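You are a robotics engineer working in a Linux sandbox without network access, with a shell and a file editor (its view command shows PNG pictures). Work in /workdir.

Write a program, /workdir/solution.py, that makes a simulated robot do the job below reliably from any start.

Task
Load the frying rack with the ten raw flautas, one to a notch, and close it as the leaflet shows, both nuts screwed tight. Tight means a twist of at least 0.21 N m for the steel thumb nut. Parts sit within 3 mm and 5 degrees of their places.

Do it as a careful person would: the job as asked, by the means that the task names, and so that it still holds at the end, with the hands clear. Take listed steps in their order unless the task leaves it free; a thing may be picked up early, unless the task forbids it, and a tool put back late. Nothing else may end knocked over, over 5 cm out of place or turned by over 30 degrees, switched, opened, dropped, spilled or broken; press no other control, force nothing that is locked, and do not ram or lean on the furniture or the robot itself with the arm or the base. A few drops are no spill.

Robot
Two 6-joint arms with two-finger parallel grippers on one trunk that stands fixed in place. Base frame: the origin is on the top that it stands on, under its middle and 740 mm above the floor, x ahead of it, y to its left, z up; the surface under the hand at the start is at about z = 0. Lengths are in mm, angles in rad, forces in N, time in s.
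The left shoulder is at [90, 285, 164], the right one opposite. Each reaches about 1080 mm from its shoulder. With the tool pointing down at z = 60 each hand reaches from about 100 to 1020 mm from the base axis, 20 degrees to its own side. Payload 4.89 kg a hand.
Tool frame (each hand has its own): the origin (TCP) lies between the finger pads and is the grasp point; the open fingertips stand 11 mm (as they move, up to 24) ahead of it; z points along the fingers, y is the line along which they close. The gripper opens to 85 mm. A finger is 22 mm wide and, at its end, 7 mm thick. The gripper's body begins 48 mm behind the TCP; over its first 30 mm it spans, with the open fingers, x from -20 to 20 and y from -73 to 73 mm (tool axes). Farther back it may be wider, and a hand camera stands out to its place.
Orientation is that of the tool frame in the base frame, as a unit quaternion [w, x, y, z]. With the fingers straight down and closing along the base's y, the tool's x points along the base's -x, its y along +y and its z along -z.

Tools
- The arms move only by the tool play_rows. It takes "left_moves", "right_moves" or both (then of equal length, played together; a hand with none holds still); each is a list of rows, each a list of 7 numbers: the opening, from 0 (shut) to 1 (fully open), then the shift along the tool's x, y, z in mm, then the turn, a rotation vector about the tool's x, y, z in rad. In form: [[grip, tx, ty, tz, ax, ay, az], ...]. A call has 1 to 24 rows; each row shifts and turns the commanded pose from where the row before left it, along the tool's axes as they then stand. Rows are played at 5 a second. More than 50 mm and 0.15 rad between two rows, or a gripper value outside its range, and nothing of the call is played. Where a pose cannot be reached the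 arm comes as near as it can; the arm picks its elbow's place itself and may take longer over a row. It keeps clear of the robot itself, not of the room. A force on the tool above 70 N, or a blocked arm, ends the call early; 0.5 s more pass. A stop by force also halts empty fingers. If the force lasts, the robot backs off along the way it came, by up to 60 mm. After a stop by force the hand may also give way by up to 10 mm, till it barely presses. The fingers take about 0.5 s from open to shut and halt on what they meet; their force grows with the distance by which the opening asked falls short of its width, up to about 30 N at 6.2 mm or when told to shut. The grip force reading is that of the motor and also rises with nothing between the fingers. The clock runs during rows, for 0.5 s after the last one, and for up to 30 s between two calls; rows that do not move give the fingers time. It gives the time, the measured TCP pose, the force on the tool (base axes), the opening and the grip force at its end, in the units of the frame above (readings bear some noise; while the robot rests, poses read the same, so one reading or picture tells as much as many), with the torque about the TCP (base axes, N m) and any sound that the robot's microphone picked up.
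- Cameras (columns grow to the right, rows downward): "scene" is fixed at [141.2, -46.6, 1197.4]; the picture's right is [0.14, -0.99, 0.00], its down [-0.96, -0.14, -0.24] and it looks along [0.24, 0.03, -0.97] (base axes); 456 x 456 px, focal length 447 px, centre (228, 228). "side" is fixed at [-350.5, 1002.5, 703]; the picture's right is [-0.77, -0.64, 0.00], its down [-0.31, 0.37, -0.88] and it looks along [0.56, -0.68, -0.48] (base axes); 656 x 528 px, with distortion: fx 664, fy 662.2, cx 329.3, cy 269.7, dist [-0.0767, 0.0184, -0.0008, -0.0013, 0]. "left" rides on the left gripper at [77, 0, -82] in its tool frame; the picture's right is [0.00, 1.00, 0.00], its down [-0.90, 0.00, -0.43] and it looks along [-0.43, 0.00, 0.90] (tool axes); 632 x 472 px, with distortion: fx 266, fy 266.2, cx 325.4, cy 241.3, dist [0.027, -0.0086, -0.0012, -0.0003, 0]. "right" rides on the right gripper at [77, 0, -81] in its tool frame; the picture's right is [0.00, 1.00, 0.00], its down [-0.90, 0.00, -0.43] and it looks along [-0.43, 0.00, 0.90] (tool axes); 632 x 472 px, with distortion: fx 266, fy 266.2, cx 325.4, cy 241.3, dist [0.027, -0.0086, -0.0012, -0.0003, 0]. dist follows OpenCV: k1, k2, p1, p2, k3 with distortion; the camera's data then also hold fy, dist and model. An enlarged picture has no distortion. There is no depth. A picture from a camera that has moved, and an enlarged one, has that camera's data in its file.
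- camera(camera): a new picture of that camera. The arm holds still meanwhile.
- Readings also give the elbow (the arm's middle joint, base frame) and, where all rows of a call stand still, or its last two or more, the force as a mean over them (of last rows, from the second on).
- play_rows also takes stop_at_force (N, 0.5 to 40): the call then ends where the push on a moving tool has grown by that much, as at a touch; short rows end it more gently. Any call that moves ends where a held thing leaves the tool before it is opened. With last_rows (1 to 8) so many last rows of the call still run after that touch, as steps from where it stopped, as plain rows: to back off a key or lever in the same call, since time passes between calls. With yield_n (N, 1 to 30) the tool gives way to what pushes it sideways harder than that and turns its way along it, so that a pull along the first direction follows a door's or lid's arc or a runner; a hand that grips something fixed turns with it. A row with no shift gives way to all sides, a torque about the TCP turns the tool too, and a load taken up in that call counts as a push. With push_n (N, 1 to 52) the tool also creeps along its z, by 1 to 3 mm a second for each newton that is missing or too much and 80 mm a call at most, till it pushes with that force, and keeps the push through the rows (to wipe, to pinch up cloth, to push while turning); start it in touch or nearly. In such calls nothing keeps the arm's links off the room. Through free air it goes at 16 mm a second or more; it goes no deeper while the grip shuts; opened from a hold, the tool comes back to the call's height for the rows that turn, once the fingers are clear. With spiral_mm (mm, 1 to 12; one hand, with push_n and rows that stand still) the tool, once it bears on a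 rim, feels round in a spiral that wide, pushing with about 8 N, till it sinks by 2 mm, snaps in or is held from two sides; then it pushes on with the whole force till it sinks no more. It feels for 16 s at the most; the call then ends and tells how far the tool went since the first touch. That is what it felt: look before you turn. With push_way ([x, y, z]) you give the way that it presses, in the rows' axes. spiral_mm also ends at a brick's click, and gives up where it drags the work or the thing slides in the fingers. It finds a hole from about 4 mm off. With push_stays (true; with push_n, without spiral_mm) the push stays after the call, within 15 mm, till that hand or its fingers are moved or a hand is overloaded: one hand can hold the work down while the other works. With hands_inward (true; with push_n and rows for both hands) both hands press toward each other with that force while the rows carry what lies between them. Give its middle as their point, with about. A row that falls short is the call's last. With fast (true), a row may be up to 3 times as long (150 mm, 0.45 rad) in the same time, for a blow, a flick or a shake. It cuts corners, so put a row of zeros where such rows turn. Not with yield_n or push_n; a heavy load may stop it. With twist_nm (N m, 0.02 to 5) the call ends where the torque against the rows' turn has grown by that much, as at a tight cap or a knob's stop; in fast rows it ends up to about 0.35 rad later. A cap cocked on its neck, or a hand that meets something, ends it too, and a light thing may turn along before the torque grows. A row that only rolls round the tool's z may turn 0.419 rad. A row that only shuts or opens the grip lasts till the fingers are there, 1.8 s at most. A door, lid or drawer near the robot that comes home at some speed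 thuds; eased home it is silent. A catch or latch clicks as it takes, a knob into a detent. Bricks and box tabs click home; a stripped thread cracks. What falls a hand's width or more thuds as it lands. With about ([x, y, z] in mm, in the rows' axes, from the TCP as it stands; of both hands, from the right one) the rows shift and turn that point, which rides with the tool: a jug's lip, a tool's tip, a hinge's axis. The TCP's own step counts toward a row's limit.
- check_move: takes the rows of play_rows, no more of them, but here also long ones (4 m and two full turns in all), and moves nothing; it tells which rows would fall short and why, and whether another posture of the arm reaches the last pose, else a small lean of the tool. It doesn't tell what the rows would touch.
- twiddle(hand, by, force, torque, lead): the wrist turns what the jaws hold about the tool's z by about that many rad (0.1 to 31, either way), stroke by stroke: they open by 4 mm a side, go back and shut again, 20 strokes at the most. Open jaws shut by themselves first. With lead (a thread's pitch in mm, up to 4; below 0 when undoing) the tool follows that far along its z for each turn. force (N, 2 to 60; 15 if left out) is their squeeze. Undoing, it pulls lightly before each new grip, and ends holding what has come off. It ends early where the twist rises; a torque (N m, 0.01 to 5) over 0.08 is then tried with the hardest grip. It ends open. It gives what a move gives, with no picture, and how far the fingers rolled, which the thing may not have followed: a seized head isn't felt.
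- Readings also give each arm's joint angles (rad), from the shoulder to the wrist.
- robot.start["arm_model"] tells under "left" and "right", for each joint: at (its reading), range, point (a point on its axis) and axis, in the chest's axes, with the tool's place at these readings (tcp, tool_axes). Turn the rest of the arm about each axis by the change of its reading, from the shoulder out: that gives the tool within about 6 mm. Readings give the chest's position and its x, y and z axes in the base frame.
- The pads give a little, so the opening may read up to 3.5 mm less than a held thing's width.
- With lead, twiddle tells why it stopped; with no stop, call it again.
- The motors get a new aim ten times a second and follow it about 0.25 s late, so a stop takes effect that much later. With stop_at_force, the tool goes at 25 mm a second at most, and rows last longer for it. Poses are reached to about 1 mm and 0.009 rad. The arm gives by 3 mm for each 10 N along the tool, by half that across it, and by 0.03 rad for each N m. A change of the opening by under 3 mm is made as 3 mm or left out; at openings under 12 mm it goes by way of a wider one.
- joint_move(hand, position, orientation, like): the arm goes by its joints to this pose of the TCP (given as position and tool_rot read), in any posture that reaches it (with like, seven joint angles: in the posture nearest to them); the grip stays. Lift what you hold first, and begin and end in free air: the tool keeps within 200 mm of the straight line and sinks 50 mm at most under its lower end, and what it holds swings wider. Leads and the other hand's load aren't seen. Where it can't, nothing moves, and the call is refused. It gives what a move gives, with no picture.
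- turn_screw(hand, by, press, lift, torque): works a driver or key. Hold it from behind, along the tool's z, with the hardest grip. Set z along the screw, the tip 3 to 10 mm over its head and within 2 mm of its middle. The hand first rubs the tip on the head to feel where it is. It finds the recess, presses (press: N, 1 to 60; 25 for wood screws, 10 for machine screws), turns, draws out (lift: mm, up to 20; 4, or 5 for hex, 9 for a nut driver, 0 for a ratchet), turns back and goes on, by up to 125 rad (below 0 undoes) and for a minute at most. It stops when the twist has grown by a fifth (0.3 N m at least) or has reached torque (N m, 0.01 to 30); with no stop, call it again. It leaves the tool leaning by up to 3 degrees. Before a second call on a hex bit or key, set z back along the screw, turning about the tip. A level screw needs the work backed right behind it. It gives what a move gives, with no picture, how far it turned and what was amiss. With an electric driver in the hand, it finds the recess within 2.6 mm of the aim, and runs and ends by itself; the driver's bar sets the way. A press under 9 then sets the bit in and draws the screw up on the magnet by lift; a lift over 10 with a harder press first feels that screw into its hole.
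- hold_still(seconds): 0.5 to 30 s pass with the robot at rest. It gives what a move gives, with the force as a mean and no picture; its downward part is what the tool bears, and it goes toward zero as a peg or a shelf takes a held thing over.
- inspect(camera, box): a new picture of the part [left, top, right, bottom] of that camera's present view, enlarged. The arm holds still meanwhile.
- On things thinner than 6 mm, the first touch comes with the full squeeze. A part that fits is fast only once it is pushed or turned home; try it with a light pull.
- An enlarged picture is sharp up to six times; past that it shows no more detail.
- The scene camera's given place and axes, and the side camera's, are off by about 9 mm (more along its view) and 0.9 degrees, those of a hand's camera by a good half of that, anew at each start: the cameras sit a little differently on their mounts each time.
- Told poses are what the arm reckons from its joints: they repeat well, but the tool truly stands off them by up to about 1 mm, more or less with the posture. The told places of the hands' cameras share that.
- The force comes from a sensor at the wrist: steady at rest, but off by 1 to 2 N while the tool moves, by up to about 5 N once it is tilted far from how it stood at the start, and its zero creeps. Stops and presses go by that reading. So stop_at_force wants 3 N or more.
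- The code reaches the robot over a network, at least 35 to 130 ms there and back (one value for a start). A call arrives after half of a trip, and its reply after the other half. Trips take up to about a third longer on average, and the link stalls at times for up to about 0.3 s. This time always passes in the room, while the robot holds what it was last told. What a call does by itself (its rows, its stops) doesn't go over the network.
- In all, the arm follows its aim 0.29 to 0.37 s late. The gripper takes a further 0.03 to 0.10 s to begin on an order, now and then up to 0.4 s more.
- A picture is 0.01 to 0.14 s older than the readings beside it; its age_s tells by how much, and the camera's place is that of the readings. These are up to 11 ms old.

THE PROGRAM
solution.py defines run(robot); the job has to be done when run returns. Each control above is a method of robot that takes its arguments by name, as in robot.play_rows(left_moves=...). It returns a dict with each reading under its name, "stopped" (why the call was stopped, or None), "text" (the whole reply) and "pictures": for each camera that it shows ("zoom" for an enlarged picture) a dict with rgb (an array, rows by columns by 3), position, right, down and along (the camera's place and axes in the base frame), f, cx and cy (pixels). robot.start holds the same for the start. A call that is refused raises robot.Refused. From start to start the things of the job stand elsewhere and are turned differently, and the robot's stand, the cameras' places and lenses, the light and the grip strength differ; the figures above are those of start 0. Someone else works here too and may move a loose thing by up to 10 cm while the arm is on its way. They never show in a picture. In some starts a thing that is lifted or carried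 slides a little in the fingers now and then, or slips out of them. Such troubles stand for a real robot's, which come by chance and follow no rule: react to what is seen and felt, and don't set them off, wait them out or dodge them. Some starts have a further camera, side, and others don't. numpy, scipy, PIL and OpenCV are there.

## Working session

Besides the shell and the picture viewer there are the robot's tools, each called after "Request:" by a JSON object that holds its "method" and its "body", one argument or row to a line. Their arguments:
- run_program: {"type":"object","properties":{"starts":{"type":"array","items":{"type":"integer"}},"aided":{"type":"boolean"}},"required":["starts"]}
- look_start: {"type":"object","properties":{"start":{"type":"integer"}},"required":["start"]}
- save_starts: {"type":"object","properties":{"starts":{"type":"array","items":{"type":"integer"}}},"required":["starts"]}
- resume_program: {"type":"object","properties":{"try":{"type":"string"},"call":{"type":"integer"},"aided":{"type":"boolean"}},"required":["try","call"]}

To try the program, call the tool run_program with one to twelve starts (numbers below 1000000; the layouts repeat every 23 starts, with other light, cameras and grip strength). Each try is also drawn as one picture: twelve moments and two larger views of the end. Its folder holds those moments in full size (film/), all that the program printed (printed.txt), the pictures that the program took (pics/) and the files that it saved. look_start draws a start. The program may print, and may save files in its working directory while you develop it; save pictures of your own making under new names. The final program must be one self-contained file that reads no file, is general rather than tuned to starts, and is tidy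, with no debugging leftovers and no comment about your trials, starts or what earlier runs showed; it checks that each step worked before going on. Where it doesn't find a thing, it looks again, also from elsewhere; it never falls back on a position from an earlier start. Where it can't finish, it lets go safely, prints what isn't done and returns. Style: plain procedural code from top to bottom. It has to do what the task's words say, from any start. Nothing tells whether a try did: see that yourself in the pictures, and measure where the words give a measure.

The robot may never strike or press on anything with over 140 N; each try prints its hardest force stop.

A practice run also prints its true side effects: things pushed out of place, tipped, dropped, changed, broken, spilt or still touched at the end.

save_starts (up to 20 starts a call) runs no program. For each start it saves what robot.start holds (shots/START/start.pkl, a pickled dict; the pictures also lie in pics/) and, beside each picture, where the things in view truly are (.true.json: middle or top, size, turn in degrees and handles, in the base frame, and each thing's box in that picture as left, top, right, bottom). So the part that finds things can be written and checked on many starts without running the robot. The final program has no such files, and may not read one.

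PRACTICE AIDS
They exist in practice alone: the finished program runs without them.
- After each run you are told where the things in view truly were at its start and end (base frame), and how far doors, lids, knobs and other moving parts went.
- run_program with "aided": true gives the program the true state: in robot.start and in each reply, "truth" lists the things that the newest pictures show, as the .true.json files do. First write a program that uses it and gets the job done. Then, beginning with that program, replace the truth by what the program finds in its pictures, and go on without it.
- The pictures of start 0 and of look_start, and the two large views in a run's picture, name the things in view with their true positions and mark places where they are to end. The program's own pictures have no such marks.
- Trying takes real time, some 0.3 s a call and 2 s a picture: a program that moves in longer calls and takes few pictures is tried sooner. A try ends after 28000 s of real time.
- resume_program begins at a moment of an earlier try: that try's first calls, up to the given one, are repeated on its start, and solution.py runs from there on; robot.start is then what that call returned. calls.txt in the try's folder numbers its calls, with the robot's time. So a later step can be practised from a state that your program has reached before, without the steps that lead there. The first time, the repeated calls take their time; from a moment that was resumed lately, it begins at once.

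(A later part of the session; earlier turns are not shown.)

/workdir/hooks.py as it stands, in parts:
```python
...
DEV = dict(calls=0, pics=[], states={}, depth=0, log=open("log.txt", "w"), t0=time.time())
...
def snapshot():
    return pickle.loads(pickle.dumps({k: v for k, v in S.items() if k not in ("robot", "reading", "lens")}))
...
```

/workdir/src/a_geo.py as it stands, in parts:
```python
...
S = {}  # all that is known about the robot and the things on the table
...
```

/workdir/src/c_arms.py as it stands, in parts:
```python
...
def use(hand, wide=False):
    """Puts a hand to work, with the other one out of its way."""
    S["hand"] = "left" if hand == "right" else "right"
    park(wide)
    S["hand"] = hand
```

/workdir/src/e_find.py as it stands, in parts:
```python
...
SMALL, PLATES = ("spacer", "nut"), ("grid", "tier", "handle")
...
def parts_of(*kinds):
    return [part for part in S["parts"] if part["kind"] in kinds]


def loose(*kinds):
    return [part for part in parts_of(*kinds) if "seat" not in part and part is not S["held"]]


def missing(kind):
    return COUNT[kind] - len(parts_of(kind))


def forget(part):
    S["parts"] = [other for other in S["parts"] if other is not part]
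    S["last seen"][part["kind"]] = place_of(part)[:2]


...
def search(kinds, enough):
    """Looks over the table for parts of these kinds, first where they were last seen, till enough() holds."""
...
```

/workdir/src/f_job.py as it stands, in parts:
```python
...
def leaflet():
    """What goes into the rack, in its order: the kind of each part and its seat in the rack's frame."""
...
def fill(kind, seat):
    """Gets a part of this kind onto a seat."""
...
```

```bash
cd /workdir; cat src/f_job.py
```

```text
# ---------------------------------------------------------------- taking things
# For each kind: its width between the pads, and the opening asked to come near it, to hold it and to let it go.
WIDTHS = {"flauta": (23.2, 37, 21.7, 28), "spacer": (22, 38, 0, 30), "nut": (27, 42, 0, 36), "tier": (14, 30, 0, 24),
          "grid": (14, 30, 0, 24), "handle": (19.5, 40, 0, 34)}
PICTURE_WIDTH = {"spacer": 150, "nut": 150, "flauta": 230}
PITCHES = (-0.73, 1.02)  # between which the hand keeps off the table


def holds(part):
    if part["kind"] == "flauta":
        return reading("grip_force") > 1.5 or reading("width") > 22.7
    return abs(reading("width") - WIDTHS[part["kind"]][0]) < 4.5


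def grips(part):
    """Ways to take a part, each with its cost: where the fingertips go, and the hand's yaw and pitch."""
    kind, frame, middle = part["kind"], part["frame"], place_of(part)
    if kind in SMALL and abs(frame[2, 2]) > 0.7:
        upright = kind == "spacer" or frame[2, 2] > 0
        tip = middle + [0, 0, 3 if kind == "spacer" else -3 if upright else 0]
        for yaw, pitch in itertools.product(np.arange(24) * np.pi / 12, (0, 0.3, 0.5, 0.7, 0.9, 1, -0.3, -0.5, -0.66)):
            cost = 2 * abs(pitch) + bool(pitch) if upright else abs(pitch) + 3 * (-0.6 < pitch < 0.85)
            yield cost, raised_tip(tip, pitch, middle[2] - (6 if not upright else 14)), yaw, pitch
    elif kind in SMALL:
        for half_turn, pitch in itertools.product((0, np.pi), (0.9, -0.66, 1, 0, 0.3, 0.5, 0.7, -0.3, -0.5)):
            yaw = np.arctan2(frame[1, 2], frame[0, 2]) + half_turn
            along = pointing(middle, yaw, pitch)[:3, 2]
            rights_it = not -0.6 < pitch < 0.85 and (kind == "spacer" or along @ frame[:3, 2] < 0)
            yield (abs(pitch) + (2.5 if rights_it else 6),
                   raised_tip(middle + 5 * along, pitch, middle[2] - WIDTHS[kind][0] / 2), yaw, pitch)
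    else:
        ways = {"flauta": [(0, 20, -4, 0.26), (1, 20, -3, 0.5), (2, 34, -4, 0.26), (4, 0, -5, 0), (4, -30, -5, 0)],
                "tier": [(0, 0, -3, 0)], "grid": [(0, 0, -3, 0)], "handle": [(0, 0, 62, 0)]}[kind]
        for (cost, x, z, pitch), half_turn in itertools.product(ways, (0, np.pi)):
            end = frame @ turn(z=half_turn)
            yield cost, apply(end, [x, 0, 0]) + [0, 0, z], heading(end), pitch


def raised_tip(tip, pitch, floor):
    """A place for the fingertips, raised so that their lower corner keeps off a floor."""
    return np.append(tip[:2], max(tip[2], floor + 2.5 + 11 * abs(np.sin(pitch))))


def effort(T):
    """How awkward a tool frame is for the working arm."""
    arm = posture(T)
    return 99.0 if arm is None else 0.12 * arm[1] ** 2 + norm(T[:2, 3] - shoulder()[:2]) / 700


def best_first(options, room):
    """Goes through options that begin with their cost, the cheapest first. The function room gives an option's
    clearance; a small one adds to its cost, and none rules it out."""
    waiting, options = [], sorted((option for option in options if option[0] < 50), key=lambda option: option[0])
    for option in options + [(np.inf,)]:
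        waiting.sort(key=lambda entry: entry[0])
        while waiting and waiting[0][0] <= option[0]:
            yield waiting.pop(0)[1]
        free = room(option) if option[0] < np.inf else 0
        if free > 1:
            waiting.append((option[0] + 4 / min(free, 10) - 0.4, option))


def choose_grip(parts):
    """The part to take and the tool frame to take it with; puts the hand for it to work."""
    def room(option):
        _, part, grip = option
        width, solids = WIDTHS[part["kind"]][1], obstacles(part)
        free = clearance(grip, width, solids)
        return min([free] + [clearance(grip @ shift(z=-back), width, solids) for back in (25, 60, 130) if free > 1])

    hands = ["left", "right"] if np.mean([place_of(part)[1] for part in parts]) > 150 else ["right", "left"]
    if parts[0]["kind"] == "flauta":
        hands = ["left", "right"]
    for hand in hands:
        use(hand, wide=min(place_of(part)[1] * -SIDE[hand] for part in parts) < -200)
        options = []
        for part in parts:
            for cost, tip, yaw, pitch in grips(part):
                grip = pointing(tip, yaw, pitch) @ shift(z=-fingertip(WIDTHS[part["kind"]][0]))
                options.append((cost + effort(grip) + 2 * part.get("failures", 0), part, grip))
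        for _, part, grip in itertools.islice(best_first(options, room), 150):
            if reachable(grip @ shift(z=-130), grip @ shift(z=-60), grip):
                return part, grip
    raise GiveUp("no hand can get at a " + parts[0]["kind"])


def take(parts):
    """Takes the handiest of these parts."""
    part, grip = choose_grip(parts)
    kind, on_part, pictures = part["kind"], inverse(part["frame"]) @ grip, []
    part["failures"] = part.get("failures", 0) + 1
    travel(grip @ shift(z=-130))
    set_opening(WIDTHS[kind][1])
    for back, slack in ((130, 4.0), (45, 1.5)):
        if pictures and feel(grip @ shift(z=-back), 6):
            raise Setback("the hand met something above the " + kind)
        pictures.append(shoot(place_of(part), PICTURE_WIDTH.get(kind, 400)))
        if not refit(part, pictures, slack):
            forget(part)
            raise Setback("the %s isn't where it was" % kind)
        grip = part["frame"] @ on_part
    if feel(grip @ shift(z=-40), 5) or feel(grip, 5, step=3.5):
        raise Setback("the fingers met something beside the " + kind)
    set_opening(WIDTHS[kind][2])
    if not holds(part):
        set_opening(WIDTHS[kind][1])
        raise Setback("the fingers missed the " + kind)
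    in_hand = inverse(on_part)
    in_hand[[0, 2], 3] = apply(inverse(tool()), place_of(part))[[0, 2]]
    part["in hand"] = in_hand @ turn(x=np.pi) if kind == "spacer" and in_hand[2, 2] > 0 else in_hand
    S["held"] = part
    move(shift(z=12) @ tool(), shift(z=12) @ tool() @ shift(z=-50))


def look_in_hand(picture):
    """Sees whether the held part has slid between the fingers, and where to."""
    part = S["held"]
    pads = tool() @ shift(z=fingertip(WIDTHS[part["kind"]][0]) - 6)
    roll = 0.02 if part["kind"] == "handle" else 0.002
    kept, slid = (fit(part, [picture], [slack, 0.15, slack, roll, slack / 50, 0.002], about=pads)
                  for slack in (0.6 * ROUGHNESS.get(part["kind"], 0.25), 4.0))
    found = slid if slid["likeness"] > kept["likeness"] + 0.1 else kept
    S["dev"] = (kept["likeness"], slid["likeness"], (inverse(tool()) @ slid["frame"])[:3, 3])
    part.update({"frame": found["frame"], "in hand": inverse(tool()) @ found["frame"]})
    return found["likeness"] > 0.25


def let_go():
    set_opening(WIDTHS[S["held"]["kind"]][3])
    S["held"] = None


# ---------------------------------------------------------------- putting things down

def set_down():
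    """Puts the held part on a free spot of the table, as nearly upright as the hand allows, for a better grip."""
    part = S["held"]
    kind, in_hand = part["kind"], part["in hand"]
    look_in_hand(shoot(place_of(part), PICTURE_WIDTH.get(kind, 400)))
    in_hand = part["in hand"]
    upright = np.arctan2(-in_hand[0, 2], -in_hand[2, 2]) * -1
    pitch = next(upright + k * np.pi / 2 for k in (0, 1, -1, 2, -2) if PITCHES[0] < upright + k * np.pi / 2 < PITCHES[1])
    things = [solid for solid in obstacles() if solid is not TABLE]
    options = []
    for x, y in itertools.product(range(140, 470, 25), range(-320, 330, 25)):
        spot = np.array([x, y, 10.0])
        free = gap(spot[None], things, 110)
        for yaw in np.arange(8) * np.pi / 4 if free > 30 else ():
            T = pointing([0, 0, 0], yaw, pitch)
            body = apply(T @ in_hand, kind_skin(kind))
            T = shift(*np.array([x, y, -body[:, 2].min()]) - apply(T, in_hand[:3, 3]) * [1, 1, 0]) @ T
            awkward = effort(pointing(spot, 0)) + norm(spot - place_of(part)) / 300
            options.append((effort(T) + awkward + 120 / free, T))

    def room(option):
        return min(clearance(option[1], WIDTHS[kind][3], [TABLE]) * 5, clearance(option[1], WIDTHS[kind][3], things, True) - 12)

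    for _, goal in itertools.islice(best_first(options, room), 60):
        if reachable(shift(z=60) @ goal, goal, goal @ shift(z=-60)):
            travel(shift(z=60) @ goal)
            feel(shift(z=6) @ goal, 4) or feel(shift(z=-4) @ goal, 3, step=1.0)
            let_go()
            T = part["frame"]
            if kind in SMALL:
                axis = T[:3, 2] * ([0, 0, 1] if abs(T[2, 2]) > 0.7 else [1, 1, 0])
                T[:3, :3] = Rotation.align_vectors([axis], [T[:3, 2]])[0].as_matrix() @ T[:3, :3]
            part["failures"] = -2
            move(tool() @ shift(z=-60))
            return
    raise GiveUp("there is no free spot for the " + kind)


def choose_seat(seat):
    """The turn of the held part on its seat that suits the arm best, and how far above the seat it is let go."""
    part = S["held"]
    kind, solids, turns = part["kind"], obstacles(), 24 if part["kind"] in SMALL else 2
    options = []
    for angle, drop in itertools.product(np.arange(turns) * 2 * np.pi / turns, range(0, 24, 2) if kind == "spacer" else [0]):
        goal = shift(z=drop) @ S["rack"]["frame"] @ seat @ turn(z=angle) @ inverse(part["in hand"])
        if norm(lean_and_yaw(goal)[0]) < {"nut": 0.07}.get(kind, 1.1):
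            options.append((effort(goal) + drop / 10, goal, seat @ turn(z=angle), drop))

    def room(option):
        free = clearance(option[1], WIDTHS[kind][3], solids) + (1 if kind == "flauta" else 0)
        return min([free] + [clearance(shift(z=z) @ option[1], WIDTHS[kind][3], solids) + 2 for z in (15, 40, 80) if free > 1])

    for _, goal, turned, drop in itertools.islice(best_first(options, room), 30):
        if reachable(shift(z=120) @ goal, goal):
            return turned, drop
    return None


def put_in(seat, drop):
    """Lowers the held part onto its seat in the rack and lets it go."""
    part = S["held"]
    kind = part["kind"]
    underside = apply(seat, kind_skin(kind))[:, 2].min()
    high, low = POST_TOP + 40 - underside, 22 if kind == "flauta" else POST_TOP + 8 - underside

    def above(rise):
        return shift(z=rise) @ S["rack"]["frame"] @ seat @ inverse(part["in hand"])

    travel(above(high))
    for rise, slack in ((high, 2.0), (low, 0.8)):
        if rise == low and (feel(above(high - 10), 4) or feel(above(low), 4)):
            raise Setback("the %s met something above the rack" % kind)
        picture = shoot(place_of(part) - [0, 0, 10], PICTURE_WIDTH.get(kind, 400) * 1.3)
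        follow_rack(picture, slack, kind != "flauta")
        if not look_in_hand(picture):
            raise Setback("the %s doesn't show between the fingers" % kind)
    settle(above(low - 4))
    if kind == "flauta":
        feel(above(0.3), 3, step=2.0)
    elif kind == "nut":
        feel(above(low - 16), 3, step=1.0)
        screw_on(seat)
    else:
        if feel(above(low - 16), 4, step=1.5):
            raise Setback("the %s didn't go onto the post" % kind)
        if not feel(above(max(drop, 4)), 8) and not drop:
            feel(above(-3), 4, step=1.0)
        if place_of(part)[2] - apply(S["rack"]["frame"], seat[:3, 3])[2] > drop + 3:
            raise Setback("the %s didn't go all the way down" % kind)
    let_go()
    move(above(max(low + 30, 70)))
    part.update(seat=seat, frame=S["rack"]["frame"] @ seat)
    picture = shoot(place_of(part), PICTURE_WIDTH.get(kind, 400) * 1.3)
    follow_rack(picture, 1.0, False)
    found = fitted(part, [picture], 1.5, solids_but(part))
    off = apply(inverse(part["frame"]), place_of(found))
    S["check"] = (found["likeness"], off)


def screw_on(seat):
    for _ in range(6):
        reply = call("twiddle", hand=S["hand"], by=31, force=15, torque=0.3, lead=1.25)
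        if reply["stopped"]:
            break


# ---------------------------------------------------------------- the job

def leaflet():
    """What goes into the rack, in its order: the kind of each part and its seat in the rack's frame."""
    def flautas(z):
        return [("flauta", flat(x, 0, z, np.pi / 2)) for x in NOTCHES]

    def pair(kind, z):
        return [(kind, shift(x, 0, z)) for x in (-POST, POST)]

    return (flautas(25) + pair("spacer", 28.5) + [("tier", shift(z=43.5))] + flautas(63) + pair("spacer", 66.5)
            + [("grid", shift(z=81.5)), ("handle", shift(z=89.5))] + pair("nut", 108.5))


def group_of(kind):
    return SMALL if kind in SMALL else PLATES if kind in PLATES else (kind,)


def back_off():
    """Takes the hand up out of whatever it was doing."""
    if S["held"] and not holds(S["held"]):
        forget(S["held"])
        S["held"] = None
    play(route([raised(tool() @ shift(z=-30), 170)], 20.0))


def fill(kind, seat):
    """Gets a part of this kind onto a seat."""
    for _ in range(14):
        try:
            if S.pop("rack lost", False):
                find_rack()
            if not S["held"]:
                search(group_of(kind), lambda: not missing(kind))
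                if not loose(kind):
                    raise GiveUp("no %s is to be found" % kind)
                take(loose(kind))
            choice = choose_seat(seat)
            if choice:
                put_in(*choice)
                return
            set_down()
        except Setback as setback:
            print("Trying again:", setback)
            back_off()
    raise GiveUp("a %s wouldn't go into its place" % kind)


def set_up(robot):
    start = robot.start
    rack = dict(kind="base", frame=shift(340, 20))
    S.update(robot=robot, reading=start, hand="right", held=None, parts=[], rack=rack, aim={}, floor={},
             opening={hand: FULL_OPENING for hand in SIDE}, mount={hand: np.eye(4) for hand in SIDE},
             shoulders={hand: np.add(start["arm_model"][hand]["point"][0], start["chest position"]) for hand in SIDE})
    S["lens"] = {hand: start["pictures"][hand] for hand in SIDE}
    S["last seen"] = {kind: np.array([380.0, -330] if kind not in SMALL else [190.0, -330]) for kind in COUNT}
    S["last seen"]["flauta"] = np.array([360.0, 290])


def survey():
    use("right")
    find_rack()
    S["parts"].append(S["rack"])
    calibrate()
    search(PLATES + ("tray",), lambda: not any(map(missing, PLATES)))
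    search(SMALL, lambda: not any(map(missing, SMALL)))
    use("left")
    calibrate()
    search(("flauta",), lambda: not missing("flauta"))


def run(robot):
    set_up(robot)
    try:
        survey()
        for kind, seat in leaflet():
            fill(kind, seat)
    except (GiveUp, Setback) as why:
        print("Not done:", why)
    use("left")
    use("right")
```

```bash
cd /workdir; cat hooks.py res.py ed.py lg.sh show.py dev.py truth.py build.py
```

```text
# ======== development hooks (not part of the final program)
import base64, pickle, time, traceback, zlib
np.set_printoptions(precision=2, suppress=True, linewidth=200)
DEV = dict(calls=0, pics=[], states={}, depth=0, log=open("log.txt", "w"), t0=time.time())
def say(*a):
    print("[%d t=%.0f w=%.0f]" % (DEV["calls"], S.get("reading", {}).get("t", 0), time.time() - DEV["t0"]), "  " * DEV["depth"], *a, file=DEV["log"], flush=True)
def brief(v):
    if isinstance(v, dict) and "kind" in v:
        F = v["frame"]
        return "%s%s yaw%.1f z%s L%.2f" % (v["kind"], F[:3, 3].round(1), np.degrees(heading(F)), F[:3, 2].round(3), v.get("likeness", 0))
    if isinstance(v, dict) and "rgb" in v: return "pic%s" % v.get("n")
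    if isinstance(v, np.ndarray) and v.shape == (4, 4):
        lean, yaw = lean_and_yaw(v)
        return "T%s yaw%.2f lean%s" % (v[:3, 3].round(1), yaw, lean[:2].round(3)) if v[2, 2] < 0 else "F%s" % v[:3, 3].round(1)
    if isinstance(v, (list, tuple)): return "[" + ", ".join(brief(x) for x in v[:3]) + ("..%d" % len(v) if len(v) > 3 else "") + "]"
    if callable(v): return "fn"
    if isinstance(v, (float, np.floating)): return "%.2f" % v
    return str(v)[:60]
def logged(name, after=None, enter=True):
    inner = globals()[name]
    def wrapper(*a, **k):
        if enter: say(name, *map(brief, a))
        DEV["depth"] += 1
        try:
            r = inner(*a, **k)
        except Exception as e:
            DEV["depth"] -= 1; say(name, "raised", type(e).__name__, e); raise
        DEV["depth"] -= 1
        if after: say(name, "->", after(r, *a))
        return r
    globals()[name] = wrapper
def snapshot():
    return pickle.loads(pickle.dumps({k: v for k, v in S.items() if k not in ("robot", "reading", "lens")}))
_call, _shoot, _fill, _run, _fit = call, shoot, fill, run, fit
def call(name, **k):
    DEV["calls"] += 1
    r = _call(name, **k)
    if name in ("twiddle",) or "spiral_mm" in k or "push_n" in k: say(name, {a: b for a, b in k.items() if "moves" not in a}, r["text"][:700].replace("\n", " | "))
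    elif r.get("stopped"): say("STOP", r["stopped"][:200], tool()[:3, 3], reading("force"))
    for key in r:
        if "fall short" in key and DEV.get("verbose"): say(r[key][-170:])
        if "sound" in key or "hear" in key: say("SOUND", key, r[key])
    return r
def shoot(*a):
    p = _shoot(*a); p["n"] = len(DEV["pics"])
    DEV["pics"].append(dict({k: p[k] for k in ("tool", "frame", "f", "centre", "hands", "n")}, png=cv2.imencode(".png", p["rgb"])[1], state=snapshot(), call=DEV["calls"], width=float(reading("width"))))
    return p
def fill(kind, seat, *a):
    DEV["states"][DEV["calls"]] = snapshot(); say("==== FILL", kind, seat[:3, 3])
    _fill(kind, seat, *a)
    if "check" in S: say("check", S.pop("check"))
state = lambda r, *a: "%s at %s F%s w%.1f g%.1f" % (r, tool()[:3, 3].round(1), reading("force"), reading("width"), reading("grip_force"))
logged("find_rack", lambda r: brief(S["rack"]))
logged("calibrate", lambda r: "%s %s %s" % (S["mount"][S["hand"]][:3, 3], 1000 * rotvec(S["mount"][S["hand"]]), brief(S["rack"])))
logged("look_at", lambda r, *a: "%s %s" % (brief(r), a[0]), False)
logged("candidates", lambda r, p, k, s, l: "%s %s: %s" % (k, l, " ".join("%s%.2f" % (place_of(q).round(), q["likeness"]) for q in r[:12])), False)
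logged("choose_grip", lambda r, *a: S["hand"] + " " + brief(r), False)
logged("refit", lambda r, part, pics, s: "%s %s %s" % (r, brief(pics), brief(part)), False)
logged("follow_rack", lambda r, p, *s: "%s %s L%.2f" % (brief(p), brief(S["rack"])[:-19], S["dev"]), False)
logged("look_in_hand", lambda r, p: "%s %s %s rot%s kept %.2f slid %.2f %s" % (r, brief(p), S["held"]["in hand"][:3, 3], (1000 * S["held"]["in hand"][:3, 2]).round(), *S["dev"]), False)
logged("choose_seat", lambda r, *a: brief(r), False)
logged("feel", lambda r, *a: "%s err%s" % (state(r), tool()[:3, 3] - a[0][:3, 3]), False)
logged("set_opening", lambda r, *a: "%s %s" % (a[0], state(r)), False)
logged("settle", lambda r, g: "%s %s" % ((inverse(g) @ tool())[:3, 3], (1000 * rotvec(inverse(g) @ tool())).round()), False)
logged("travel", lambda r, g: brief(g), False)
for _n in ("set_down", "back_off", "forget", "put_in"): logged(_n)
def run(robot):
    try:
        main(robot) if "main" in globals() else _run(robot)
    except Exception:
        say(traceback.format_exc()); print(traceback.format_exc()[-600:])
    for part in S["parts"]: say("END", brief(part), "seated" if "seat" in part else "")
    DEV["states"][DEV["calls"]] = snapshot()
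    pickle.dump((DEV["pics"], DEV["states"]), open("log.pkl", "wb"))
def resume(robot, packed):
    S.update(pickle.loads(zlib.decompress(base64.b64decode(packed))), robot=robot, reading=robot.start)
    S["lens"] = {h: dict(rgb=np.zeros((472, 632, 3)), f=266.0, cx=325.4, cy=241.3) for h in SIDE}
"""res.py run start call [main.py]: builds solution.py that resumes with the state saved at that call"""
import sys,pickle,glob,base64,zlib,subprocess
run,start,call=sys.argv[1:4]
d=glob.glob(f'/workdir/runs/{int(run):03d}_start{start}')[0]
pics,states=pickle.load(open(d+'/log.pkl','rb'))
if call=='?': print({k:sum('seat' in p for p in v['parts']) for k,v in states.items()}); sys.exit()
st=states[int(call)]; st.setdefault('aim',{}); st.setdefault('floor',dict(left=0.2,right=0.9))
packed=base64.b64encode(zlib.compress(pickle.dumps(st))).decode()
body=open(sys.argv[4]).read() if len(sys.argv)>4 else '''def go():
    for kind, seat in leaflet()[sum("seat" in p for p in S["parts"]):]:
        fill(kind, seat)
    use("left"); use("right")
'''
open('/tmp/resume.py','w').write(body+f'\ndef main(robot):\n    resume(robot, "{packed}")\n    DEV["calls"] = {call}\n    go()\n')
subprocess.run(['python3','/workdir/build.py','hooks.py','/tmp/resume.py'],cwd='/workdir')
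def sub(name,old,new,count=1):
    import glob
    p=glob.glob(f'/workdir/src/{name}_*.py')[0] if len(name)==1 else name
    s=open(p).read(); assert s.count(old)>=1,('NOT FOUND',old[:70]); assert count!=1 or s.count(old)==1,('MANY',old[:70])
    open(p,'w').write(s.replace(old,new))
def func(name,fn,new):
    """replace a whole top-level function"""
    import glob,re
    p=glob.glob(f'/workdir/src/{name}_*.py')[0]; s=open(p).read()
    m=re.search(r'^def '+fn+r'\(.*?(?=\n\n\n\S|\n*\Z)',s,re.S|re.M); assert m,fn
    open(p,'w').write(s[:m.start()]+new.strip('\n')+s[m.end():])
#!/bin/bash
# lg.sh run start [from to]
f=$(ls -d /workdir/runs/$(printf %03d $1)_start$2)/log.txt
sed -E 's/ t=[0-9]+ w=[0-9]+\] +/] /; s/ +/ /g; s/\[ /[/g; s/ z\[0\. 0\. 1\.\]//g' $f | cut -c1-${W:-190} | sed -n "${3:-1},${4:-\$}p"
"""show.py run start cols n n n...  -> v/s.png with the state AFTER each picture (next picture's state) overlaid; suffix r = raw"""
exec(open('/workdir/dev.py').read())
run,start,cols,*ns=sys.argv[1:]
pics,states=logof(run,start); ims=[]
for n in ns:
    p=pics[int(n.rstrip('r'))]; enter(p)
    if n.endswith('r'): ims.append(overlay(p,[],text=n)); continue
    im=None; parts=[q for q in S['parts'] if in_view(p,project(p,place_of(q)),-150)]
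    im=overlay(p,[],text=n)
    for q in parts:
        oth=solids_but(q); pts,w=seen_outline(p,q,oth)
        if len(pts)<3: continue
        ok=abs(match(p,q,pts,w)[1])<1.7*leeway(p,q)
        for uv,o in zip(project(p,pts),ok): cv2.circle(im,tuple(int(round(v)) for v in uv),1,(0,255,0) if o else (255,0,255),-1)
    ims.append(im)
tile(ims,int(cols),'v/s.png')
"""offline helpers: exec the modules, load pictures, draw overlays"""
import glob,pickle,sys,time
for f in sorted(glob.glob('/workdir/src/[a-y]_*.py')): exec(compile(open(f).read(),f,'exec'))
from surv import tile
np.set_printoptions(precision=2,suppress=True,linewidth=170)
def raw(p,c=np.zeros(6)):
    T=np.eye(4); T[:3,:3]=Rotation.from_matrix(np.stack([p['right'],p['down'],p['along']],1)).as_matrix(); T[:3,3]=p['position']
    return (dict(rgb=p['rgb'],frame=T@shift(*c[:3])@turn(*c[3:]),f=p['f'],centre=np.array([p['cx'],p['cy']])-0.5,hands=[],tag=p.get('tag')))
def survey_pics(start):
    return {p['tag']:p for p in pickle.load(open(sorted(glob.glob(f'/workdir/runs/00[89]_start{start}/log.pkl'))[-1],'rb'))}
def overlay(pic,parts,others=(),gamma=0.7,show=None,text='',scale=1):
    im=np.ascontiguousarray((255*(pic['rgb'][...,::-1]/255.)**gamma).astype(np.uint8))
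    if scale!=1: im=cv2.resize(im,None,fx=scale,fy=scale,interpolation=cv2.INTER_CUBIC)
    P=lambda q: tuple(int(round(v)) for v in (q+0.5)*scale-0.5)
    if show:
        for q in edges(pic,dict(kind=show))['pixels']: u,v=P(q); im[min(v,im.shape[0]-1),min(u,im.shape[1]-1)]=(255,255,0)
    for part in parts:
        pts,w=seen_outline(pic,part,others)
        if not len(pts): continue
        m=match(pic,part,pts,w)[1]; ok=abs(m)<1.7*leeway(pic,part)
        for q,o in zip(project(pic,pts),ok): cv2.circle(im,P(q),1,(0,255,0) if o else (255,0,255),-1)
        cv2.putText(im,f"{part['kind'][:3]} {likeness(pic,part,others):.2f}",P(project(pic,part['frame'][:3,3])+[12,-12]),0,0.45,(0,255,255),1)
    cv2.putText(im,text,(4,16),0,0.55,(0,255,255),2)
    return im
def pose(part):
    F=part['frame']; return f"{part['kind']} {F[:3,3].round(1)} yaw {np.degrees(heading(F)):.1f} z-axis {F[:3,2].round(2)} like {part.get('likeness',0):.2f}"
def calibrated(s,run='010'):
    r,LOG=pickle.load(open(f'/workdir/runs/{run}_start{s}/log.pkl','rb')); cal=pickle.load(open(f'/workdir/v/cal{s}.pkl','rb'))
    out=[]
    for p in LOG:
        x=cal[p['hand']]; out.append(dict(p,frame=p['tool']@CAMERA@shift(*x[:3])@turn(*x[3:6])))
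    return dict(r,frame=flat(*cal['right'][6:10])),out
def centre_of(p,z=0): return on_level(p,np.array([315.5,235.5]),z)
def logof(run,start=None):
    d=sorted(glob.glob(f'/workdir/runs/{int(run):03d}_start{start if start is not None else "*"}'))[0]
    pics,states=pickle.load(open(d+'/log.pkl','rb'))
    for p in pics: p['rgb']=cv2.imdecode(p['png'],1)
    return pics,states
def enter(p):
    S.clear(); S.update(pickle.loads(pickle.dumps(p['state']))); return p
def ortho(p,F,u0,u1,v0,v1,res,grid=10,gamma=0.8):
    """rectify onto the x-y plane of frame F (x to the right, y up)"""
    X,Y=np.meshgrid(np.arange(u0,u1,res),np.arange(v1,v0,-res))
    uv=project(p,apply(F,np.stack([X,Y,0*X],-1).reshape(-1,3))).reshape(*X.shape,2).astype(np.float32)
    im=cv2.remap(np.ascontiguousarray((255*(p['rgb'][...,::-1]/255.)**gamma).astype(np.uint8)),uv[...,0],uv[...,1],cv2.INTER_CUBIC)
    for x in np.arange(np.ceil(u0/grid)*grid,u1,grid):
        for y in np.arange(np.ceil(v0/grid)*grid,v1,grid): cv2.circle(im,(int(round((x-u0)/res)),int(round((v1-y)/res))),1,(0,255,0),-1)
        if round(x/grid)%2==0: cv2.putText(im,'%d'%x,(int((x-u0)/res)-8,12),0,0.4,(0,255,255),1)
    for y in np.arange(np.ceil(v0/grid)*grid,v1,grid):
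        if round(y/grid)%2==0: cv2.putText(im,'%d'%y,(0,int((v1-y)/res)+4),0,0.4,(0,255,255),1)
    return im
import json,glob,sys
def things(i):
    seen={}
    for f in sorted(glob.glob(f'/workdir/shots/{i}/pics/*.true.json')):
        d=json.load(open(f))
        for t in d['things']:
            t.pop('box',None); seen[json.dumps(t)]=t
    return [seen[k] for k in sorted(seen)]
if __name__=='__main__':
    for i in sys.argv[1:]:
        print('START',i)
        for t in things(i): print(t)
"""build.py [main]  -> solution.py; with a main file also the dev hooks"""
import glob,sys
parts=[open(f).read().strip('\n') for f in sorted(glob.glob('/workdir/src/[a-y]_*.py'))]
for extra in sys.argv[1:]: parts.append(open(extra).read().strip('\n'))
open('/workdir/solution.py','w').write('\n\n\n'.join(parts)+'\n')
print(sum(p.count('\n')+3 for p in parts),'lines')
```

View /workdir/start0/pics/000_side.png

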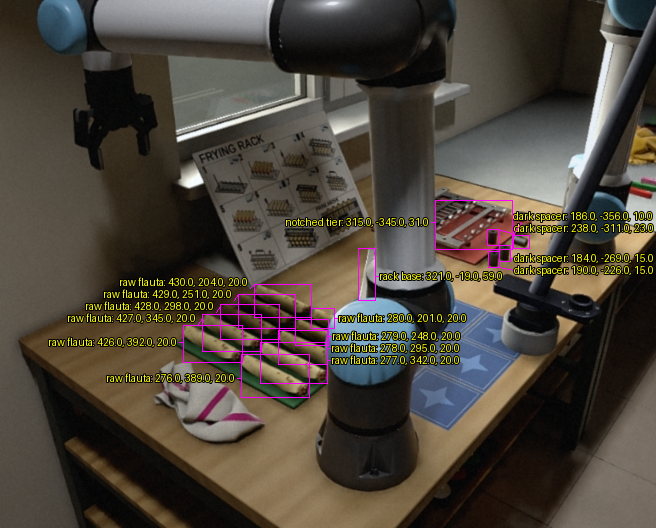

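```bash
cd /workdir; ls runs runs/014*; ./lg.sh 14 0 | tail -60; python3 truth.py 0
```

```text
runs:
003_start0
004_start0
005_start0
006_start0
007_start0
008_start100
008_start101
008_start102
008_start103
008_start92
008_start93
008_start94
008_start95
008_start96
008_start97
008_start98
008_start99
009_start104
009_start105
009_start106
009_start107
009_start108
009_start109
009_start110
009_start111
009_start112
009_start113
009_start114
010_start104
010_start106
010_start108
010_start109
011_start0
012_start0
013_start0
014_start0

runs/014_start0:
calls.txt
film
film.png
log.pkl
log.txt
pics
printed.txt
solution.py
 File "solution.py", line 1237, in fill
 take(loose(kind))
 ~~~~^^^^^^^^^^^^^
 File "solution.py", line 1049, in take
 part, grip = choose_grip(parts)
 ~~~~~~~~~~~^^^^^^^
 File "solution.py", line 1308, in wrapper
 r = inner(*a, **k)
 File "solution.py", line 1035, in choose_grip
 use(hand, wide=min(place_of(part)[1] * -SIDE[hand] for part in parts) < -200)
 ~~~^^^^^^^^^^^^^^^^^^^^^^^^^^^^^^^^^^^^^^^^^^^^^^^^^^^^^^^^^^^^^^^^^^^^^^^^^^
 File "solution.py", line 475, in use
 park(wide)
 ~~~~^^^^^^
 File "solution.py", line 469, in park
 travel(goal)
 ~~~~~~^^^^^^
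 File "solution.py", line 1308, in wrapper
 r = inner(*a, **k)
 File "solution.py", line 434, in travel
 move(*max(ways, key=lambda way: way[0])[1], goal)
 ~~~~^^^^^^^^^^^^^^^^^^^^^^^^^^^^^^^^^^^^^^^^^^^^^
 File "solution.py", line 410, in move
 if play(route(stations, 30.0 if S["held"] else 44.0)):
 ~~~~^^^^^^^^^^^^^^^^^^^^^^^^^^^^^^^^^^^^^^^^^^^^^^
 File "solution.py", line 399, in play
 stopped = call("play_rows", **{S["hand"] + "_moves": rows[:24]}, **options)["stopped"]
 ~~~~^^^^^^^^^^^^^^^^^^^^^^^^^^^^^^^^^^^^^^^^^^^^^^^^^^^^^^^^^^^^^
 File "solution.py", line 1320, in call
 r = _call(name, **k)
 File "solution.py", line 248, in call
 reply = getattr(S["robot"], name)(**arguments)
 ~~~~~~~~~~~~^^
Refused: row 14 steps farther than a row can; nothing moved

[446] END base[322. -18.7 0.9] yaw-58.2 L0.00 
[446] END tray[324.8 -345.6 0.9] yaw0.1 z[-0. -0. 1.] L0.70 
[446] END grid[421.1 -345.5 19.3] yaw90.1 z[-0. -0. 1.] L0.84 
[446] END tier[322. -18.7 44.4] yaw-58.2 L0.76 seated
[446] END handle[501.1 -400.3 7.5] yaw88.1 z[-0.01 -0. 1. ] L0.67 
[446] END spacer[257.8 85. 29.4] yaw46.8 L0.91 seated
[446] END spacer[257.8 85. 67.4] yaw31.8 L0.92 seated
[446] END spacer[386.2 -122.5 29.4] yaw-43.2 L0.93 seated
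[446] END spacer[186.4 -356.5 15.8] yaw-2.3 z[1. -0.04 0. ] L0.71 
[446] END nut[239. -473.4 22.1] yaw-0.0 L0.80 
[446] END nut[202.6 -420.6 21.7] yaw0.0 L0.69 
[446] END flauta[322. -18.7 25.4] yaw31.8 L0.69 seated
[446] END flauta[300.7 15.7 63.9] yaw31.8 L0.84 seated
[446] END flauta[300.7 15.7 25.4] yaw31.8 L0.87 seated
[446] END flauta[279.4 50.1 63.9] yaw31.8 L0.81 seated
[446] END flauta[322. -18.7 63.9] yaw31.8 L0.70 seated
[446] END flauta[279.4 50.1 25.4] yaw31.8 L0.77 seated
[446] END flauta[343.3 -53.2 25.4] yaw31.8 L0.79 seated
[446] END flauta[364.6 -87.6 25.4] yaw31.8 L0.78 seated
[446] END flauta[343.3 -53.2 63.9] yaw31.8 L0.77 seated
[446] END flauta[364.6 -87.6 63.9] yaw31.8 L0.73 seated
START 0
{'name': 'dark spacer', 'centre': [184.0, -269.0, 15.0], 'size': [22.0, 22.0, 30.0], 'yaw': -94.0, 'tilt': 0, 'foot_top_z': [0.0, 30.0]}
{'name': 'dark spacer', 'centre': [186.0, -356.0, 10.0], 'size': [22.0, 22.0, 30.0], 'yaw': -92.0, 'tilt': 90, 'foot_top_z': [-4.0, 25.0]}
{'name': 'dark spacer', 'centre': [190.0, -226.0, 15.0], 'size': [22.0, 22.0, 30.0], 'yaw': -153.0, 'tilt': 0, 'foot_top_z': [0.0, 30.0]}
{'name': 'dark spacer', 'centre': [238.0, -311.0, 23.0], 'size': [22.0, 22.0, 30.0], 'yaw': -90.0, 'tilt': 0, 'foot_top_z': [8.0, 38.0]}
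{'name': 'notched tier', 'centre': [315.0, -345.0, 31.0], 'size': [272.0, 90.0, 21.0], 'yaw': -90.0, 'tilt': 0, 'foot_top_z': [20.0, 41.0]}
{'name': 'rack base', 'centre': [321.0, -19.0, 59.0], 'size': [280.0, 124.0, 117.0], 'yaw': 122.0, 'tilt': 0, 'foot_top_z': [0.0, 117.0]}
{'name': 'raw flauta', 'centre': [276.0, 389.0, 20.0], 'size': [24.0, 23.0, 132.0], 'yaw': -89.0, 'tilt': 90, 'foot_top_z': [8.0, 31.0]}
{'name': 'raw flauta', 'centre': [277.0, 342.0, 20.0], 'size': [24.0, 23.0, 132.0], 'yaw': -89.0, 'tilt': 90, 'foot_top_z': [8.0, 31.0]}
{'name': 'raw flauta', 'centre': [278.0, 295.0, 20.0], 'size': [24.0, 23.0, 132.0], 'yaw': -89.0, 'tilt': 90, 'foot_top_z': [8.0, 31.0]}
{'name': 'raw flauta', 'centre': [279.0, 248.0, 20.0], 'size': [24.0, 23.0, 132.0], 'yaw': -89.0, 'tilt': 90, 'foot_top_z': [8.0, 31.0]}
{'name': 'raw flauta', 'centre': [280.0, 201.0, 20.0], 'size': [24.0, 23.0, 132.0], 'yaw': -89.0, 'tilt': 90, 'foot_top_z': [8.0, 31.0]}
{'name': 'raw flauta', 'centre': [426.0, 392.0, 20.0], 'size': [24.0, 23.0, 132.0], 'yaw': -89.0, 'tilt': 90, 'foot_top_z': [8.0, 31.0]}
{'name': 'raw flauta', 'centre': [427.0, 345.0, 20.0], 'size': [24.0, 23.0, 132.0], 'yaw': -89.0, 'tilt': 90, 'foot_top_z': [8.0, 31.0]}
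{'name': 'raw flauta', 'centre': [428.0, 298.0, 20.0], 'size': [24.0, 23.0, 132.0], 'yaw': -89.0, 'tilt': 90, 'foot_top_z': [8.0, 31.0]}
{'name': 'raw flauta', 'centre': [429.0, 251.0, 20.0], 'size': [24.0, 23.0, 132.0], 'yaw': -89.0, 'tilt': 90, 'foot_top_z': [8.0, 31.0]}
{'name': 'raw flauta', 'centre': [430.0, 204.0, 20.0], 'size': [24.0, 23.0, 132.0], 'yaw': -89.0, 'tilt': 90, 'foot_top_z': [8.0, 31.0]}
```

```bash
cd /workdir; tail -5 runs/014_start0/calls.txt | cut -c1-200; head -3 runs/014_start0/calls.txt | cut -c1-200
cat > /tmp/g1.py <<'EOF'
def go():
    for p in loose(*SMALL) + parts_of("tray"): forget(p)
    S["last seen"]["spacer"] = S["last seen"]["nut"] = np.array([190., -380])
    use("right")
    search(("tray",), lambda: not missing("tray"))
    search(SMALL, lambda: not any(map(missing, SMALL)))
    for kind, seat in leaflet()[sum("seat" in p for p in S["parts"]):-2]:
        fill(kind, seat)
    DEV["states"][DEV["calls"]] = snapshot()
    use("left"); use("right")
EOF
python3 res.py 14 0 445 /tmp/g1.py
```

```text
441 680.0 s play_rows
442 682.3 s play_rows
443 683.4 s play_rows
444 684.8 s play_rows
445 684.8 s inspect
1 1.9 s play_rows
2 1.9 s check_move
3 4.5 s play_rows
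1388 lines
```

Request:
{"method": "resume_program", "body": {
  "try": "014_start0",
  "call": 445
}}

```text
start 0: the program ran to its end; ended at 930 s after 159 calls; force stops 0; side effects: none; picture: runs/015_start0/film.png
truly, at the start (base frame, mm): rack base middle [321.0, -19.0, 59.0], turned 122.0 degrees; raw flauta middle [276.0, 389.0, 20.0], turned -89.0 degrees; raw flauta middle [277.0, 342.0, 20.0], turned -89.0 degrees; raw flauta middle [278.0, 295.0, 20.0], turned -89.0 degrees; raw flauta middle [279.0, 248.0, 20.0], turned -89.0 degrees; raw flauta middle [280.0, 201.0, 20.0], turned -89.0 degrees; dark spacer middle [184.0, -269.0, 15.0], turned -94.0 degrees; dark spacer middle [190.0, -226.0, 15.0], turned -153.0 degrees; raw flauta middle [426.0, 392.0, 20.0], turned -89.0 degrees; raw flauta middle [427.0, 345.0, 20.0], turned -89.0 degrees; raw flauta middle [428.0, 298.0, 20.0], turned -89.0 degrees; raw flauta middle [429.0, 251.0, 20.0], turned -89.0 degrees; raw flauta middle [430.0, 204.0, 20.0], turned -89.0 degrees; dark spacer middle [238.0, -311.0, 23.0], turned -90.0 degrees; dark spacer middle [186.0, -356.0, 10.0], turned -92.0 degrees; notched tier middle [315.0, -345.0, 31.0], turned -90.0 degrees
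truly, at the end (base frame, mm): rack base middle [321.0, -19.0, 59.0], turned 121.0 degrees; raw flauta middle [280.0, 50.0, 26.0], turned -58.0 degrees; raw flauta middle [342.0, -54.0, 26.0], turned -58.0 degrees; raw flauta middle [279.0, 50.0, 64.0], turned -58.0 degrees; raw flauta middle [299.0, 15.0, 64.0], turned -59.0 degrees; raw flauta middle [301.0, 16.0, 26.0], turned -59.0 degrees; dark spacer middle [385.0, -123.0, 29.0], turned -143.0 degrees; dark spacer middle [258.0, 85.0, 67.0], turned -121.0 degrees; raw flauta middle [364.0, -88.0, 26.0], turned -58.0 degrees; raw flauta middle [445.0, 376.0, 20.0], turned 93.0 degrees; raw flauta middle [321.0, -20.0, 64.0], turned -59.0 degrees; raw flauta middle [429.0, 251.0, 20.0], turned -89.0 degrees; raw flauta middle [320.0, -20.0, 26.0], turned -58.0 degrees; dark spacer middle [257.0, 85.0, 29.0], turned -42.0 degrees; dark spacer middle [385.0, -123.0, 67.0], turned -6.0 degrees; notched tier middle [321.0, -19.0, 55.0], turned 121.0 degrees
Trying again: the fingers met something beside the grid
Trying again: the fingers met something beside the grid
Trying again: the fingers met something beside the grid
Trying again: the fingers met something beside the grid
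Trying again: the fingers met something beside the grid
Trying again: the fingers met something beside the grid
Trying again: the fingers met something beside the grid
Trying again: the fingers met something beside the grid
Trying again: the fingers met something beside the grid
Trying again: the fingers met something beside the grid
Trying again: the fingers met something beside the grid
Trying again: the fingers met something beside the grid
Trying again: the fingers met something beside the grid
Trying again: the fingers met something beside the grid
Traceback (most recent call last):
  File "solution.py", line 1361, in run
    main(robot) if "main" in globals() else _run(robot)
    ~~~~^^^^^^^
  File "solution.py", line 1386, in main
    go()
    ~~^^
  File "solution.py", line 1379, in go
    fill(kind, seat)
    ~~~~^^^^^^^^^^^^
  File "solution.py", line 1342, in fill
    _fill(kind, seat, *a)
    ~~~~~^^^^^^^^^^^^^^^^
  File "solution.py", line 1255, in fill
    raise GiveUp("a %s wouldn't go into its place" % kind)
<run_path>.GiveUp: a grid wouldn't go into its place
```

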